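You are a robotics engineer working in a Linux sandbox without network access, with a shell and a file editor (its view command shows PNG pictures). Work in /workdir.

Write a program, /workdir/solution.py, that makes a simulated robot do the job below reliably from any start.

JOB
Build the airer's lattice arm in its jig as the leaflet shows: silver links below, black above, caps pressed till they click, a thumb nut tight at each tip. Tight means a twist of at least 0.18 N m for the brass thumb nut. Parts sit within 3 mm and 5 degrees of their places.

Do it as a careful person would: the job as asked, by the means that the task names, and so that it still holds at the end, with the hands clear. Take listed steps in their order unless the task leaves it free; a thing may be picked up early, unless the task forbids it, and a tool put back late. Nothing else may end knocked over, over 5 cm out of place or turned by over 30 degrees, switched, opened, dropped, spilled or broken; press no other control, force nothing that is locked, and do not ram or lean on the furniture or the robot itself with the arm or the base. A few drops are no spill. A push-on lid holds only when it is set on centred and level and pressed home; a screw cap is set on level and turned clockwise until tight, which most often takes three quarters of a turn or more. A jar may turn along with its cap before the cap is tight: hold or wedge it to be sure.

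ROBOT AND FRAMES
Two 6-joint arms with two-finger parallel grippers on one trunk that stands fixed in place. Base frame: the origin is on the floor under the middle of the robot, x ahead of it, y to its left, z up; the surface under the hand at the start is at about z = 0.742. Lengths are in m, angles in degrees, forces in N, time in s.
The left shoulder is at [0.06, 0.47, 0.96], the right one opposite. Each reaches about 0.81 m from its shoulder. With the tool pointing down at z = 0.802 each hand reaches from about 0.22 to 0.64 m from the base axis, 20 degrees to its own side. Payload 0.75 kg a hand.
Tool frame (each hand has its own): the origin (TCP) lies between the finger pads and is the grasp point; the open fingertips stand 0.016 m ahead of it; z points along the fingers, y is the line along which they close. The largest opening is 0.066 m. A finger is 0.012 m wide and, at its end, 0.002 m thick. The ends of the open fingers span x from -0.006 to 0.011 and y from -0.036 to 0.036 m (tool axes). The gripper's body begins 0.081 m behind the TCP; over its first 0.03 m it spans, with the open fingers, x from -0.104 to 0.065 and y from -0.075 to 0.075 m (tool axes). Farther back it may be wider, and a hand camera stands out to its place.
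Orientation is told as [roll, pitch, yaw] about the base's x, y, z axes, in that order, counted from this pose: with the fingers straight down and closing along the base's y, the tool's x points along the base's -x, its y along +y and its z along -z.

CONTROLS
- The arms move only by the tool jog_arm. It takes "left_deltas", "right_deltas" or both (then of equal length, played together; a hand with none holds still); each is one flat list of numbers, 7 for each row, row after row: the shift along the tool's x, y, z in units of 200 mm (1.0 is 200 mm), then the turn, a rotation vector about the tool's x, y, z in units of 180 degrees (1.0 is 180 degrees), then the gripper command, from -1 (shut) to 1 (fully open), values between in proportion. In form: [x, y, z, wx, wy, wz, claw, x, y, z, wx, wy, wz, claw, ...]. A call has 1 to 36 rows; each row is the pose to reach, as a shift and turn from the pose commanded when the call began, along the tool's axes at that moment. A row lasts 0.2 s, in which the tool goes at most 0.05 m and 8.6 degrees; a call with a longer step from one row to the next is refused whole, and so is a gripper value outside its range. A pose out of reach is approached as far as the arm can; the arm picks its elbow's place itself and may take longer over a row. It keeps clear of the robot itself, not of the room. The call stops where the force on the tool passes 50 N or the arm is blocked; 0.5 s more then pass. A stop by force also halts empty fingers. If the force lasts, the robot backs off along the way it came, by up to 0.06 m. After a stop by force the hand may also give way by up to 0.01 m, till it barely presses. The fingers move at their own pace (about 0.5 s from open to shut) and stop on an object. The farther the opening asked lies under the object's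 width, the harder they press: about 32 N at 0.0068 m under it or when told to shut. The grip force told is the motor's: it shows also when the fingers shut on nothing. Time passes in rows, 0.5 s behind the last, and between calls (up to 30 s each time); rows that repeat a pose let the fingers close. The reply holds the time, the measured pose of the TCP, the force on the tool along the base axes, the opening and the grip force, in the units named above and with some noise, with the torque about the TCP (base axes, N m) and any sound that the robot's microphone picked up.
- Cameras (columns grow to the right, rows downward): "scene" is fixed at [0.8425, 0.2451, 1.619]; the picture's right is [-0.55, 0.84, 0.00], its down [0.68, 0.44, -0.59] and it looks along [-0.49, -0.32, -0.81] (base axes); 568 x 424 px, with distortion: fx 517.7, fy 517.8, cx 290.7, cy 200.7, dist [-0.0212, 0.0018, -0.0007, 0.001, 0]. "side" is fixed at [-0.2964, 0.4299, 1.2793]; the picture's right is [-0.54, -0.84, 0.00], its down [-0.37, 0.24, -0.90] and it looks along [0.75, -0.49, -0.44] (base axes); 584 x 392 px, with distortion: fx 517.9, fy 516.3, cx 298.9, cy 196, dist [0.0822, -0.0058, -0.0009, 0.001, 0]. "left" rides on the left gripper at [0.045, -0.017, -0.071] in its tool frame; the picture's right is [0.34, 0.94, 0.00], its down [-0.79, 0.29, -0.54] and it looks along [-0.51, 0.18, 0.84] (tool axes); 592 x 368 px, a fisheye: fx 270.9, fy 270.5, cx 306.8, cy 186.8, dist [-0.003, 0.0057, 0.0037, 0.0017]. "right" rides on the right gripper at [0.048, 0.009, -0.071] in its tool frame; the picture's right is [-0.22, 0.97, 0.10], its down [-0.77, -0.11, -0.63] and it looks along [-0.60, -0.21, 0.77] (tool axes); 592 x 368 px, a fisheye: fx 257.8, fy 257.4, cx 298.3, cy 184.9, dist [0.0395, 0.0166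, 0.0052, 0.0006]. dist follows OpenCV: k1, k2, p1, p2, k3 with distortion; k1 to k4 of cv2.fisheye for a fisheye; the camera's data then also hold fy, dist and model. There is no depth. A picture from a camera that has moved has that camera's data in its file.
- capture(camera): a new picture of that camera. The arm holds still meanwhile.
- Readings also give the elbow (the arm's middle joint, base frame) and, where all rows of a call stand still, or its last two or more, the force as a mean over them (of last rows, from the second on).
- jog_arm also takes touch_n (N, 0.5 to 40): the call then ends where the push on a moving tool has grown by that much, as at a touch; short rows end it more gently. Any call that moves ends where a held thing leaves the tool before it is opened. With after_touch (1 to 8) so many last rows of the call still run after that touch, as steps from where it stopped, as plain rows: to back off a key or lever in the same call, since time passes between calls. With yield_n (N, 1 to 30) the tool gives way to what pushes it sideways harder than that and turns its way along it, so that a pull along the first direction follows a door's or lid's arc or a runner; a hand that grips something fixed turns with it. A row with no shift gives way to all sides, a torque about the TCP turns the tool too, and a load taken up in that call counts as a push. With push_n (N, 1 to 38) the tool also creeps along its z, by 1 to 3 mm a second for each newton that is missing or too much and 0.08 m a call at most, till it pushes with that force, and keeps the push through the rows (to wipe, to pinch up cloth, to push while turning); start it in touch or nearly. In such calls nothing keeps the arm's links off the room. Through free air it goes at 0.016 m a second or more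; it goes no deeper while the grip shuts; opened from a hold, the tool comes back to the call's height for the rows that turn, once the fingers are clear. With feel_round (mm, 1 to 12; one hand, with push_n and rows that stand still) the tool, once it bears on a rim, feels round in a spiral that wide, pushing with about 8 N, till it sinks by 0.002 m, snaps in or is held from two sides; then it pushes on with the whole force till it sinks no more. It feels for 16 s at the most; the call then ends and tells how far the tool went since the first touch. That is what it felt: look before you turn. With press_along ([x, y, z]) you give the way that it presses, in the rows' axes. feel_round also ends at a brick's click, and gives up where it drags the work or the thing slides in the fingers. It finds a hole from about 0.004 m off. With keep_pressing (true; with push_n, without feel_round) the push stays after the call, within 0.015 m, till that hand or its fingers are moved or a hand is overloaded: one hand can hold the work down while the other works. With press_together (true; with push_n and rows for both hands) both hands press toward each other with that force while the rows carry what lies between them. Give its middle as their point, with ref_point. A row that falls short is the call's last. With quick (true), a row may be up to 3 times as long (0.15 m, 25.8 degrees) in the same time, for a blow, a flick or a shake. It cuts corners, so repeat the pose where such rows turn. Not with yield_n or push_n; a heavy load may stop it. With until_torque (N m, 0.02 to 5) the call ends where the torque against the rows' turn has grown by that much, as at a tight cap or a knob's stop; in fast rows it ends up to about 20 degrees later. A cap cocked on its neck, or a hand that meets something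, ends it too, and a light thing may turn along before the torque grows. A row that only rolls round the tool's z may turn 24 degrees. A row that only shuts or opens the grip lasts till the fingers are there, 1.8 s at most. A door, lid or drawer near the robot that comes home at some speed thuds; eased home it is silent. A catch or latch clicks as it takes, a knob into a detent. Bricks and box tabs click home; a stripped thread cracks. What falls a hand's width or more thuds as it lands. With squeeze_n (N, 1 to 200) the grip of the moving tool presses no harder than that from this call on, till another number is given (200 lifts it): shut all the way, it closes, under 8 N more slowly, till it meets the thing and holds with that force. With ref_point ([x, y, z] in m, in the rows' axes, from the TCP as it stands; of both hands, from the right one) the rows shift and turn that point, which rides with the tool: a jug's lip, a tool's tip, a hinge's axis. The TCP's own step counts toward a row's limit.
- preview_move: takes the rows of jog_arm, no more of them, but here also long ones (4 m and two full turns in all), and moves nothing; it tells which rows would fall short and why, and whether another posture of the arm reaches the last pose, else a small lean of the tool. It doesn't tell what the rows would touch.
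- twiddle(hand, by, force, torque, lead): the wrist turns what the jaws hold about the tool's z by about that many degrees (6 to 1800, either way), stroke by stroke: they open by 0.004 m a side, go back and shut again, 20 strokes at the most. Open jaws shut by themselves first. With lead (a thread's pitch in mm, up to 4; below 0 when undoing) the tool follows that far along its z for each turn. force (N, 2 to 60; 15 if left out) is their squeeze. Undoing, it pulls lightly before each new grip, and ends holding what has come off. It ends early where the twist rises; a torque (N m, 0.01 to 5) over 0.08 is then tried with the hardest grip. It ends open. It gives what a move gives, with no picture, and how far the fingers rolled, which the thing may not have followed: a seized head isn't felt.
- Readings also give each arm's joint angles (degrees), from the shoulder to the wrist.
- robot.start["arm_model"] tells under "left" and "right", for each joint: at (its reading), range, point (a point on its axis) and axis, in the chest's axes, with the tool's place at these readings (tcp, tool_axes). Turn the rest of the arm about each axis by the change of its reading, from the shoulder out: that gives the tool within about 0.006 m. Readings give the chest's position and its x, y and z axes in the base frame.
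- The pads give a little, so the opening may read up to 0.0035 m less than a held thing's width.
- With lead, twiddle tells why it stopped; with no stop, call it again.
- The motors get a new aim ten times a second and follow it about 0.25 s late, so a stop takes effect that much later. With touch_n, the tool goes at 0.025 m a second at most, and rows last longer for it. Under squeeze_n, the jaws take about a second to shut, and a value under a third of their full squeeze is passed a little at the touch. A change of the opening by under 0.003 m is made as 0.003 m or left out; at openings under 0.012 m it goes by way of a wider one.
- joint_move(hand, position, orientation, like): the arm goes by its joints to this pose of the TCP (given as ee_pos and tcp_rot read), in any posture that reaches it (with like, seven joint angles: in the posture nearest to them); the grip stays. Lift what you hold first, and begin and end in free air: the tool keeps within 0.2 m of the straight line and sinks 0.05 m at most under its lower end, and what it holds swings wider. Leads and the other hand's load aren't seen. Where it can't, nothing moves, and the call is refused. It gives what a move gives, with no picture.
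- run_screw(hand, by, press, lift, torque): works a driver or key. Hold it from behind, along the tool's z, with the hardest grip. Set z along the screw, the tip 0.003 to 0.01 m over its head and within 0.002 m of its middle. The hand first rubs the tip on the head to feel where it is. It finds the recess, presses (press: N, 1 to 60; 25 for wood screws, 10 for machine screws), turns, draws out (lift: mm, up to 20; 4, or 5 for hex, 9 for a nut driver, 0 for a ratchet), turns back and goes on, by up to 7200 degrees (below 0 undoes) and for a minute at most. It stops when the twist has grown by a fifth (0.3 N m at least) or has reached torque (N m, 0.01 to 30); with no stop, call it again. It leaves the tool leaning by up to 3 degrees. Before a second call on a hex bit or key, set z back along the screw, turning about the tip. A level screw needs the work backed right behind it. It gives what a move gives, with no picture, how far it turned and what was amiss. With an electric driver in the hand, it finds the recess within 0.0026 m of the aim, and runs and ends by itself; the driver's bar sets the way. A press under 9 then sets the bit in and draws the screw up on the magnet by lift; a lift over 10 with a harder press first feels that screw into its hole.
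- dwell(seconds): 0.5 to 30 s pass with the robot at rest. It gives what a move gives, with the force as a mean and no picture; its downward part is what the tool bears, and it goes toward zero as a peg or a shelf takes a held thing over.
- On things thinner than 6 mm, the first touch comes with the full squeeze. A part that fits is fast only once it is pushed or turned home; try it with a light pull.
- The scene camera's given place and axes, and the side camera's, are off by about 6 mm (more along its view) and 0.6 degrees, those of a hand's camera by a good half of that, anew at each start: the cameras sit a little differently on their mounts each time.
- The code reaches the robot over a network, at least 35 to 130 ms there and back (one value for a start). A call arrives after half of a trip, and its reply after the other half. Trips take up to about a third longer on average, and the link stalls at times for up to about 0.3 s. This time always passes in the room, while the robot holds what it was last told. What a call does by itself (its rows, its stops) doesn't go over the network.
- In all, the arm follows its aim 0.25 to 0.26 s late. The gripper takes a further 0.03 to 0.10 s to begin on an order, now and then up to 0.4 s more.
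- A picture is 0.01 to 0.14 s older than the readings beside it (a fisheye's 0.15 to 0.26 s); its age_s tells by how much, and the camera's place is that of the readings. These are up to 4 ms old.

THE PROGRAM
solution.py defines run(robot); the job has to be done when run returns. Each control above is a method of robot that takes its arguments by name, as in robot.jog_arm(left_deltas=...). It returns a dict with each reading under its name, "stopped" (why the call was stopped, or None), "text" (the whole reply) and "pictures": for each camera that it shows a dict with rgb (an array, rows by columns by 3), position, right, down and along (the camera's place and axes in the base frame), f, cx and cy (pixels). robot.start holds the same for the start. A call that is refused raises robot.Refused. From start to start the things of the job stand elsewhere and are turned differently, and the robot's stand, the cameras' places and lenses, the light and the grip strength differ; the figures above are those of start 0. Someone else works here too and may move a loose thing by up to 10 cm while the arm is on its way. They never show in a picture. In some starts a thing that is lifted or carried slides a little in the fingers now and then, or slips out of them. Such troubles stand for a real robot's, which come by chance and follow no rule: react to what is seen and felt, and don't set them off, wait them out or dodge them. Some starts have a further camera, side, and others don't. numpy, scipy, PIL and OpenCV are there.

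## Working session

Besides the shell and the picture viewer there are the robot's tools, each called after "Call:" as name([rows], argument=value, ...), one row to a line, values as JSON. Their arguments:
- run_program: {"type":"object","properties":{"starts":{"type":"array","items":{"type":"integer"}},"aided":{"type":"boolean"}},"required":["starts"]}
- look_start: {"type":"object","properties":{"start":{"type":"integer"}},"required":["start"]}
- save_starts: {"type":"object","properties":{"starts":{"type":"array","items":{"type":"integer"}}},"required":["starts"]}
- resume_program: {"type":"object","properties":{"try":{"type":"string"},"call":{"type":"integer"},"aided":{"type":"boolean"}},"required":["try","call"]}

Start 0 reads:
time_s: 0.0
left_ee_pos: [0.3389, 0.0999, 0.9955]
left_tcp_rot: [0.5, 0.5, -0.1]
left_force: [1.0, -0.6, 0.5]
left_moment: [0.02, 0.0, 0.01]
left_gripper_width: 0.066
left_finger_force: 0.0
left_joint angles: [52.9, 21.8, 0.0, 72.3, 0.2, 86.6, 52.8]
left_elbow: [0.16, 0.3368, 1.2159]
right_ee_pos: [0.3798, -0.175, 0.9838]
right_tcp_rot: [-0.7, 0.6, 0.1]
right_force: [0.5, 0.2, -0.2]
right_moment: [0.02, 0.03, -0.05]
right_gripper_width: 0.066
right_finger_force: 0.1
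right_joint angles: [42.8, 16.4, 0.0, 82.7, -0.1, 81.8, 42.7]
right_elbow: [0.1641, -0.3738, 1.2309]
chest position: [-0.0001, -0.0, 0.9601]
chest axes: [[1.0, 0.0, 0.0], [0.0, 1.0, 0.0], [0.0, 0.0, 1.0]]
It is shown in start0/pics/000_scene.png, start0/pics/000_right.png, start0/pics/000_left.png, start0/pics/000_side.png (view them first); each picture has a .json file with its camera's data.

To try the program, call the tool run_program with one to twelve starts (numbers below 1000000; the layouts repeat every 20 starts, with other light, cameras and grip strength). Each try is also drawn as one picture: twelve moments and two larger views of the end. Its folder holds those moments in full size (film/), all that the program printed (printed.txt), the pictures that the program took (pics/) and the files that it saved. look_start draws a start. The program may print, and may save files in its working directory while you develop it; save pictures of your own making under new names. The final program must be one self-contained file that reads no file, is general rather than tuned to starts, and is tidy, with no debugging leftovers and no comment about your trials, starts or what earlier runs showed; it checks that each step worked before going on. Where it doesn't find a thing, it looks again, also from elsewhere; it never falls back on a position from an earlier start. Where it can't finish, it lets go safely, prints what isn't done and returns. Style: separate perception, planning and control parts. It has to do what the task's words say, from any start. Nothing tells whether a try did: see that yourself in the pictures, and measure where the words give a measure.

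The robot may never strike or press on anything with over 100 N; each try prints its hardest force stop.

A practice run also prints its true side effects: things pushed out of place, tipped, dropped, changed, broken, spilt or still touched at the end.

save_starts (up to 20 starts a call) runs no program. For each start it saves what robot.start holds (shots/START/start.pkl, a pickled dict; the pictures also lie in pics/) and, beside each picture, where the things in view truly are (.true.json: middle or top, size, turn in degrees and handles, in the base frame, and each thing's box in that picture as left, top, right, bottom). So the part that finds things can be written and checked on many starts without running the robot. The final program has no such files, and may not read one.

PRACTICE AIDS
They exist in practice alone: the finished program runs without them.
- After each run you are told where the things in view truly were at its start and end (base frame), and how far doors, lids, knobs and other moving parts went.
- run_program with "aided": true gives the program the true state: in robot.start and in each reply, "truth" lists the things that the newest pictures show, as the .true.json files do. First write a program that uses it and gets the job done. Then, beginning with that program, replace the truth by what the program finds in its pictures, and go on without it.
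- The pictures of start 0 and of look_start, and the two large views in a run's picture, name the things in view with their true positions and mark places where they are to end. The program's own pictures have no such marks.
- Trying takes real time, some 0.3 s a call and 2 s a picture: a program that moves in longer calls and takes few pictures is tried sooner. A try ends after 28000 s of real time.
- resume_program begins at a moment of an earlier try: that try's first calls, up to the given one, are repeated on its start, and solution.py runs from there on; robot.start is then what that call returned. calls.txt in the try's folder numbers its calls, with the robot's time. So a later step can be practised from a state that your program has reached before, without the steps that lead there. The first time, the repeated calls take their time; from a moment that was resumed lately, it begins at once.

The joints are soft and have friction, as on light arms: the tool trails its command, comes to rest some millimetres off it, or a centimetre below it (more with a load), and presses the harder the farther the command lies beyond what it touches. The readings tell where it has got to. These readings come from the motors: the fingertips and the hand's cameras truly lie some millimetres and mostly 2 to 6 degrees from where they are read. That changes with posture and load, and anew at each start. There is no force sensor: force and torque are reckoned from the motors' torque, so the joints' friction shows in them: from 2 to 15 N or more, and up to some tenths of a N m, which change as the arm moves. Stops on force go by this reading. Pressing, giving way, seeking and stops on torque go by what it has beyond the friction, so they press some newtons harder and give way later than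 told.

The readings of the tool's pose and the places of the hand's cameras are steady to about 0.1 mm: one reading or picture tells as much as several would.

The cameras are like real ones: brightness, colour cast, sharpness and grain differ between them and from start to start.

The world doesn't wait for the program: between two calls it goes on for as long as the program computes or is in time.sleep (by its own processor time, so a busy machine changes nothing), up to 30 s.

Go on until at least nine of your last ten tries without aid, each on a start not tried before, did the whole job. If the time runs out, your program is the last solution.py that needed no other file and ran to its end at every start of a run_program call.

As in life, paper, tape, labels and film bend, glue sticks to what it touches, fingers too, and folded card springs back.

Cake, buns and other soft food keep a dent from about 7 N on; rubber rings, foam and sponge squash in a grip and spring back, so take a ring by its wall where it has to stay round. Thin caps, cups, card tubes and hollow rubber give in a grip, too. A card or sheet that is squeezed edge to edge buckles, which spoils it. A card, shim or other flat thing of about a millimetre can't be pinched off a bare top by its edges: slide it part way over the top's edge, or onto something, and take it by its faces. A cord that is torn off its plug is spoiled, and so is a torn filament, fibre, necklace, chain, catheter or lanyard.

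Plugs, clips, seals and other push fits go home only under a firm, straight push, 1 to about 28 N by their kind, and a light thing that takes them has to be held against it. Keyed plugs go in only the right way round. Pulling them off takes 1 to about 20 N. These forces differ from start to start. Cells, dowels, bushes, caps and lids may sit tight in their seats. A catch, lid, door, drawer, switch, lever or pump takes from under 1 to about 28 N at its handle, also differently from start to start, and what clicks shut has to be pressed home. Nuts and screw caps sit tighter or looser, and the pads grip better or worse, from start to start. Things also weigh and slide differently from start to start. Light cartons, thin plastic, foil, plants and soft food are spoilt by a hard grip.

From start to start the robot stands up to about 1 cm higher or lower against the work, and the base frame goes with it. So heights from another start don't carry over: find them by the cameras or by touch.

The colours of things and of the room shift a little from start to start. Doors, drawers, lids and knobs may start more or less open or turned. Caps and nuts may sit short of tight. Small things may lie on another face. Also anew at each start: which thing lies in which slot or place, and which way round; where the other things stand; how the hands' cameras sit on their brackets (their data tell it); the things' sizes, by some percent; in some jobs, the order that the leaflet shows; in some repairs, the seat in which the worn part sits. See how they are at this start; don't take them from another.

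```bash
cd /workdir; ls -laR . | head -50; cat start0/pics/*.json; nproc; free -g; python3 -c "import cv2,scipy,numpy;print(cv2.__version__,scipy.__version__,numpy.__version__)"
```

```text
.:
total 16
drwxr-xr-x  4 agent agent 4096 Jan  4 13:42 .
drwxr-xr-x 22 root  root  4096 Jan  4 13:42 ..
drwxr-xr-x  2 agent agent 4096 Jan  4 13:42 pics
drwxr-xr-x  3 agent agent 4096 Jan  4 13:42 start0

./pics:
total 8
drwxr-xr-x 2 agent agent 4096 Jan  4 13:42 .
drwxr-xr-x 4 agent agent 4096 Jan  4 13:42 ..

./start0:
total 12
drwxr-xr-x 3 agent agent 4096 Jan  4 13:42 .
drwxr-xr-x 4 agent agent 4096 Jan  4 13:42 ..
drwxr-xr-x 2 agent agent 4096 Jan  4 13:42 pics

./start0/pics:
total 1328
drwxr-xr-x 2 agent agent   4096 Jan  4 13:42 .
drwxr-xr-x 3 agent agent   4096 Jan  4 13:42 ..
-rw-r--r-- 1 agent agent    270 Jan  1  1970 000_left.json
-rw-r--r-- 1 agent agent 331862 Jan  1  1970 000_left.png
-rw-r--r-- 1 agent agent    272 Jan  1  1970 000_right.json
-rw-r--r-- 1 agent agent 307115 Jan  1  1970 000_right.png
-rw-r--r-- 1 agent agent    274 Jan  1  1970 000_scene.json
-rw-r--r-- 1 agent agent 362873 Jan  1  1970 000_scene.png
-rw-r--r-- 1 agent agent    276 Jan  1  1970 000_side.json
-rw-r--r-- 1 agent agent 323825 Jan  1  1970 000_side.png
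{"position": [0.295, 0.0828, 1.0669], "right": [-0.334, 0.9425, 0.0083], "down": [0.7992, 0.2785, 0.5328], "along": [0.4998, 0.1846, -0.8463], "f": 270.9, "cx": 306.8, "cy": 186.8, "fy": 270.5, "dist": [-0.003, 0.0057, 0.0037, 0.0017], "model": "fisheye", "age_s": 0.19}{"position": [0.3317, -0.165, 1.056], "right": [0.2171, 0.9699, -0.11], "down": [0.7767, -0.1034, 0.6212], "along": [0.5913, -0.2202, -0.7758], "f": 257.8, "cx": 298.3, "cy": 184.9, "fy": 257.4, "dist": [0.0395, 0.0166, 0.0052, 0.0006], "model": "fisheye", "age_s": 0.228}{"position": [0.8425, 0.2451, 1.619], "right": [-0.5476, 0.8367, 0.0], "down": [0.6762, 0.4425, -0.589], "along": [-0.4929, -0.3226, -0.8081], "f": 517.7, "cx": 290.7, "cy": 200.7, "fy": 517.8, "dist": [-0.0212, 0.0018, -0.0007, 0.001, 0], "model": "radial", "age_s": 0.066}{"position": [-0.2964, 0.4299, 1.2793], "right": [-0.544, -0.8391, 0.0], "down": [-0.3682, 0.2387, -0.8986], "along": [0.754, -0.4888, -0.4388], "f": 517.9, "cx": 298.9, "cy": 196.0, "fy": 516.3, "dist": [0.0822, -0.0058, -0.0009, 0.001, 0], "model": "radial", "age_s": 0.066}2
               total        used        free      shared  buff/cache   available
Mem:               3           0           3           0           0           3
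Swap:              0           0           0
4.12.0 1.16.1 2.3.5
```

View /workdir/start0/pics/000_scene.png

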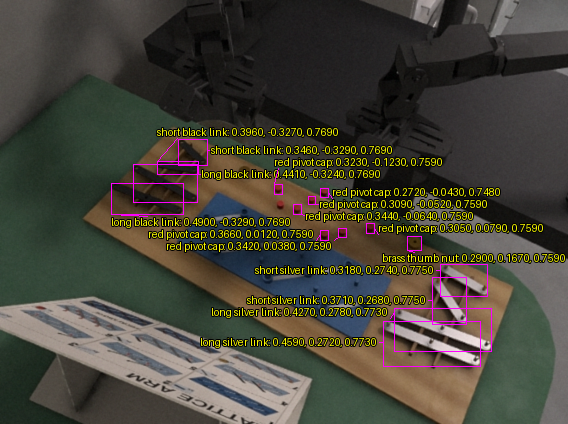

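View /workdir/start0/pics/000_right.png

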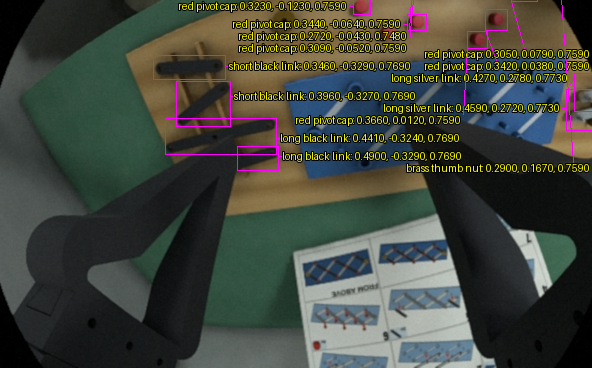

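View /workdir/start0/pics/000_left.png

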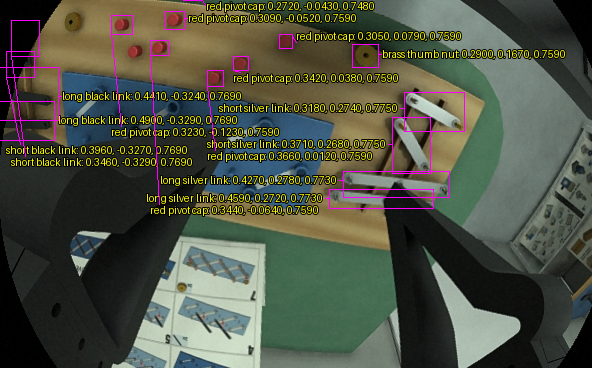

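View /workdir/start0/pics/000_side.png

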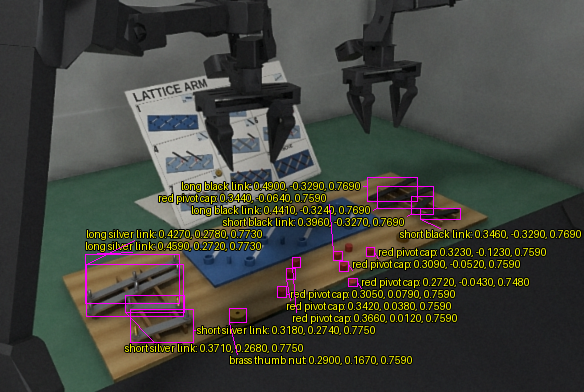

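Call:
save_starts(starts=[0,1,2,3,4,5,6,7,8,9,10,11,12,13,14,15,16,17,18,19])

```text
shots/0: start.pkl, pics/000_scene.true.json, pics/000_right.true.json, pics/000_left.true.json, pics/000_side.true.json
shots/1: start.pkl, pics/000_scene.true.json, pics/000_right.true.json, pics/000_left.true.json, pics/000_side.true.json
shots/2: start.pkl, pics/000_scene.true.json, pics/000_right.true.json, pics/000_left.true.json, pics/000_side.true.json
shots/3: start.pkl, pics/000_scene.true.json, pics/000_right.true.json, pics/000_left.true.json, pics/000_side.true.json
shots/4: start.pkl, pics/000_scene.true.json, pics/000_right.true.json, pics/000_left.true.json, pics/000_side.true.json
shots/5: start.pkl, pics/000_scene.true.json, pics/000_right.true.json, pics/000_left.true.json, pics/000_side.true.json
shots/6: start.pkl, pics/000_scene.true.json, pics/000_right.true.json, pics/000_left.true.json, pics/000_side.true.json
shots/7: start.pkl, pics/000_scene.true.json, pics/000_right.true.json, pics/000_left.true.json, pics/000_side.true.json
shots/8: start.pkl, pics/000_scene.true.json, pics/000_right.true.json, pics/000_left.true.json, pics/000_side.true.json
shots/9: start.pkl, pics/000_scene.true.json, pics/000_right.true.json, pics/000_left.true.json, pics/000_side.true.json
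shots/10: start.pkl, pics/000_scene.true.json, pics/000_right.true.json, pics/000_left.true.json, pics/000_side.true.json
shots/11: start.pkl, pics/000_scene.true.json, pics/000_right.true.json, pics/000_left.true.json, pics/000_side.true.json
shots/12: start.pkl, pics/000_scene.true.json, pics/000_right.true.json, pics/000_left.true.json, pics/000_side.true.json
shots/13: start.pkl, pics/000_scene.true.json, pics/000_right.true.json, pics/000_left.true.json, pics/000_side.true.json
shots/14: start.pkl, pics/000_scene.true.json, pics/000_right.true.json, pics/000_left.true.json, pics/000_side.true.json
shots/15: start.pkl, pics/000_scene.true.json, pics/000_right.true.json, pics/000_left.true.json, pics/000_side.true.json
shots/16: start.pkl, pics/000_scene.true.json, pics/000_right.true.json, pics/000_left.true.json, pics/000_side.true.json
shots/17: start.pkl, pics/000_scene.true.json, pics/000_right.true.json, pics/000_left.true.json, pics/000_side.true.json
shots/18: start.pkl, pics/000_scene.true.json, pics/000_right.true.json, pics/000_left.true.json, pics/000_side.true.json
shots/19: start.pkl, pics/000_scene.true.json, pics/000_right.true.json, pics/000_left.true.json, pics/000_side.true.json
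```

```bash
cd /workdir; ls shots/0 shots/0/pics; cat shots/0/pics/000_scene.true.json; python3 -c "
import pickle
s=pickle.load(open('shots/0/start.pkl','rb'))
for k,v in s.items():
    if k=='pictures':
        for c,p in v.items(): print(c,{a:(b if a!='rgb' else b.shape) for a,b in p.items()})
    else: print(k,':',v)
"
```

```text
shots/0:
pics
start.pkl

shots/0/pics:
000_left.json
000_left.png
000_left.true.json
000_right.json
000_right.png
000_right.true.json
000_scene.json
000_scene.png
000_scene.true.json
000_side.json
000_side.png
000_side.true.json
{"time_s": 0.0, "things": [{"name": "long silver link", "centre": [0.459, 0.272, 0.773], "size": [0.164, 0.016, 0.023], "yaw": 99.0, "tilt": 0, "foot_top_z": [0.762, 0.785], "box": [383, 321, 480, 366]}, {"name": "long silver link", "centre": [0.427, 0.278, 0.773], "size": [0.164, 0.016, 0.023], "yaw": 100.0, "tilt": 0, "foot_top_z": [0.762, 0.785], "box": [394, 308, 491, 351]}, {"name": "short silver link", "centre": [0.371, 0.268, 0.775], "size": [0.09, 0.016, 0.026], "yaw": 57.0, "tilt": 0, "foot_top_z": [0.762, 0.788], "box": [432, 277, 466, 324]}, {"name": "short silver link", "centre": [0.318, 0.274, 0.775], "size": [0.09, 0.016, 0.026], "yaw": -93.0, "tilt": 0, "foot_top_z": [0.762, 0.788], "box": [440, 264, 487, 296]}, {"name": "long black link", "centre": [0.49, -0.329, 0.769], "size": [0.164, 0.016, 0.004], "yaw": 99.0, "tilt": 0, "foot_top_z": [0.767, 0.771], "box": [111, 183, 183, 214]}, {"name": "long black link", "centre": [0.441, -0.324, 0.769], "size": [0.164, 0.016, 0.004], "yaw": 92.0, "tilt": 0, "foot_top_z": [0.767, 0.771], "box": [133, 164, 197, 202]}, {"name": "short black link", "centre": [0.396, -0.327, 0.769], "size": [0.09, 0.016, 0.004], "yaw": -69.0, "tilt": 0, "foot_top_z": [0.767, 0.771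], "box": [157, 161, 198, 174]}, {"name": "short black link", "centre": [0.346, -0.329, 0.769], "size": [0.09, 0.016, 0.004], "yaw": -104.0, "tilt": 0, "foot_top_z": [0.767, 0.771], "box": [178, 139, 207, 165]}, {"name": "red pivot cap", "centre": [0.305, 0.079, 0.759], "size": [0.015, 0.015, 0.013], "yaw": -165.0, "tilt": 0, "foot_top_z": [0.753, 0.766], "box": [366, 223, 374, 233]}, {"name": "red pivot cap", "centre": [0.272, -0.043, 0.748], "size": [0.015, 0.015, 0.013], "yaw": 62.0, "tilt": 0, "foot_top_z": [0.742, 0.754], "box": [320, 188, 328, 197]}, {"name": "red pivot cap", "centre": [0.309, -0.052, 0.759], "size": [0.015, 0.015, 0.013], "yaw": -50.0, "tilt": 0, "foot_top_z": [0.753, 0.766], "box": [308, 196, 315, 204]}, {"name": "red pivot cap", "centre": [0.323, -0.123, 0.759], "size": [0.015, 0.015, 0.013], "yaw": -29.0, "tilt": 0, "foot_top_z": [0.753, 0.766], "box": [274, 184, 282, 194]}, {"name": "red pivot cap", "centre": [0.342, 0.038, 0.759], "size": [0.015, 0.015, 0.013], "yaw": 68.0, "tilt": 0, "foot_top_z": [0.753, 0.766], "box": [338, 228, 346, 237]}, {"name": "red pivot cap", "centre": [0.366, 0.012, 0.759], "size": [0.015, 0.015, 0.013], "yaw": 56.0, "tilt": 0, "foot_top_z": [0.753, 0.766], "box": [320, 230, 328, 240]}, {"name": "brass thumb nut", "centre": [0.29, 0.167, 0.759], "size": [0.024, 0.024, 0.012], "yaw": 177.0, "tilt": 0, "foot_top_z": [0.753, 0.765], "box": [407, 236, 421, 250]}, {"name": "red pivot cap", "centre": [0.344, -0.064, 0.759], "size": [0.015, 0.015, 0.013], "yaw": -175.0, "tilt": 0, "foot_top_z": [0.753, 0.766], "box": [293, 204, 301, 214]}]}stopped : None
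text : time_s: 0.0
left_ee_pos: [0.3389, 0.0999, 0.9955]
left_tcp_rot: [0.5, 0.5, -0.1]
left_force: [1.0, -0.6, 0.5]
left_moment: [0.02, 0.0, 0.01]
left_gripper_width: 0.066
left_finger_force: 0.0
left_joint angles: [52.9, 21.8, 0.0, 72.3, 0.2, 86.6, 52.8]
left_elbow: [0.16, 0.3368, 1.2159]
right_ee_pos: [0.3798, -0.175, 0.9838]
right_tcp_rot: [-0.7, 0.6, 0.1]
right_force: [0.5, 0.2, -0.2]
right_moment: [0.02, 0.03, -0.05]
right_gripper_width: 0.066
right_finger_force: 0.1
right_joint angles: [42.8, 16.4, 0.0, 82.7, -0.1, 81.8, 42.7]
right_elbow: [0.1641, -0.3738, 1.2309]
chest position: [-0.0001, -0.0, 0.9601]
chest axes: [[1.0, 0.0, 0.0], [0.0, 1.0, 0.0], [0.0, 0.0, 1.0]]
time_s : 0.0
left_ee_pos : [0.3389, 0.0999, 0.9955]
left_tcp_rot : [0.5, 0.5, -0.1]
left_force : [1.0, -0.6, 0.5]
left_moment : [0.02, 0.0, 0.01]
left_gripper_width : 0.066
left_finger_force : 0.0
left_joint angles : [52.9, 21.8, 0.0, 72.3, 0.2, 86.6, 52.8]
left_elbow : [0.16, 0.3368, 1.2159]
right_ee_pos : [0.3798, -0.175, 0.9838]
right_tcp_rot : [-0.7, 0.6, 0.1]
right_force : [0.5, 0.2, -0.2]
right_moment : [0.02, 0.03, -0.05]
right_gripper_width : 0.066
right_finger_force : 0.1
right_joint angles : [42.8, 16.4, 0.0, 82.7, -0.1, 81.8, 42.7]
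right_elbow : [0.1641, -0.3738, 1.2309]
chest position : [-0.0001, -0.0, 0.9601]
chest axes : [[1.0, 0.0, 0.0], [0.0, 1.0, 0.0], [0.0, 0.0, 1.0]]
scene {'position': array([0.8425, 0.2451, 1.619 ]), 'right': array([-0.5476,  0.8367,  0.    ]), 'down': array([ 0.6762,  0.4425, -0.589 ]), 'along': array([-0.4929, -0.3226, -0.8081]), 'f': 517.7, 'cx': 290.7, 'cy': 200.7, 'fy': 517.8, 'dist': array([-0.0212,  0.0018, -0.0007,  0.001 ,  0.    ]), 'model': 'radial', 'age_s': 0.066, 'rgb': (424, 568, 3)}
right {'position': array([ 0.3317, -0.165 ,  1.056 ]), 'right': array([ 0.2171,  0.9699, -0.11  ]), 'down': array([ 0.7767, -0.1034,  0.6212]), 'along': array([ 0.5913, -0.2202, -0.7758]), 'f': 257.8, 'cx': 298.3, 'cy': 184.9, 'fy': 257.4, 'dist': array([0.0395, 0.0166, 0.0052, 0.0006]), 'model': 'fisheye', 'age_s': 0.228, 'rgb': (368, 592, 3)}
left {'position': array([0.295 , 0.0828, 1.0669]), 'right': array([-0.334 ,  0.9425,  0.0083]), 'down': array([0.7992, 0.2785, 0.5328]), 'along': array([ 0.4998,  0.1846, -0.8463]), 'f': 270.9, 'cx': 306.8, 'cy': 186.8, 'fy': 270.5, 'dist': array([-0.003 ,  0.0057,  0.0037,  0.0017]), 'model': 'fisheye', 'age_s': 0.19, 'rgb': (368, 592, 3)}
side {'position': array([-0.2964,  0.4299,  1.2793]), 'right': array([-0.544 , -0.8391,  0.    ]), 'down': array([-0.3682,  0.2387, -0.8986]), 'along': array([ 0.754 , -0.4888, -0.4388]), 'f': 517.9, 'cx': 298.9, 'cy': 196.0, 'fy': 516.3, 'dist': array([ 0.0822, -0.0058, -0.0009,  0.001 ,  0.    ]), 'model': 'radial', 'age_s': 0.066, 'rgb': (392, 584, 3)}
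arm_model : {'left': {'at': [52.93, 21.78, 0.0, 72.3, 0.17, 86.63, 52.81], 'range': [[-175.0, 175.0], [-104.0, 70.0], [0.0, 0.0], [2.0, 178.0], [-175.0, 175.0], [-105.0, 126.0], [-175.0, 175.0]], 'point': [[0.06, 0.47, -0.048], [0.06, 0.47, 0.0], [0.06, 0.47, 0.0], [0.1604, 0.337, 0.2565], [0.2807, 0.1779, 0.2422], [0.3408, 0.0983, 0.2351], [0.3398, 0.0992, 0.1304]], 'axis': [[0.0, 0.0, -1.0], [0.7979, 0.6028, 0.0], [0.0, 0.0, 0.0], [0.7979, 0.6028, 0.0], [-0.6013, 0.7959, 0.0713], [0.7978, 0.603, -0.0029], [0.0099, -0.0082, 0.9999]], 'slides': [False, False, False, False, False, False, False], 'tcp': [0.3389, 0.0999, 0.0354], 'tool_axes': [[-1.0, 0.001, 0.0091], [0.0011, 1.0, 0.0082], [-0.0091, 0.0082, -0.9999]]}, 'right': {'at': [42.77, 16.43, 0.0, 82.7, -0.11, 81.79, 42.66], 'range': [[-175.0, 175.0], [-104.0, 70.0], [0.0, 0.0], [2.0, 178.0], [-175.0, 175.0], [-105.0, 126.0], [-175.0, 175.0]], 'point': [[0.06, -0.47, -0.0481], [0.06, -0.47, 0.0], [0.06, -0.47, 0.0], [0.1642, -0.3736, 0.2709], [0.3092, -0.2395, 0.2392], [0.3817, -0.1725, 0.2233], [0.3806, -0.1738, 0.1186]], 'axis': [[0.0, 0.0, 1.0], [-0.679, 0.7341, 0.0], [0.0, 0.0, 0.0], [-0.679, 0.7341, 0.0], [0.7248, 0.6704, -0.1587], [-0.6793, 0.7339, -0.0019], [-0.0105, -0.0123, -0.9999]], 'slides': [False, False, False, False, False, False, False], 'tcp': [0.3796, -0.1749, 0.0236], 'tool_axes': [[-1.0, -0.0013, 0.0097], [-0.0014, 0.9999, -0.0123], [-0.0097, -0.0123, -0.9999]]}}
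```

```bash
cd /workdir; mkdir -p v; cat > up.py <<'E'
import sys,cv2
# up.py in out scale [x0 y0 x1 y1]
im=cv2.imread(sys.argv[1]); s=float(sys.argv[3])
if len(sys.argv)>4:
    x0,y0,x1,y1=map(int,sys.argv[4:8]); im=im[y0:y1,x0:x1]
cv2.imwrite(sys.argv[2],cv2.resize(im,None,fx=s,fy=s,interpolation=cv2.INTER_CUBIC))
E
python3 up.py shots/0/pics/000_scene.png v/a.png 3 60 120 540 424; python3 up.py shots/0/pics/000_left.png v/b.png 2.5;python3 up.py shots/0/pics/000_right.png v/c.png 2.5; python3 up.py shots/0/pics/000_side.png v/d.png 3 40 50 520 392
```

```text
(no output)
```

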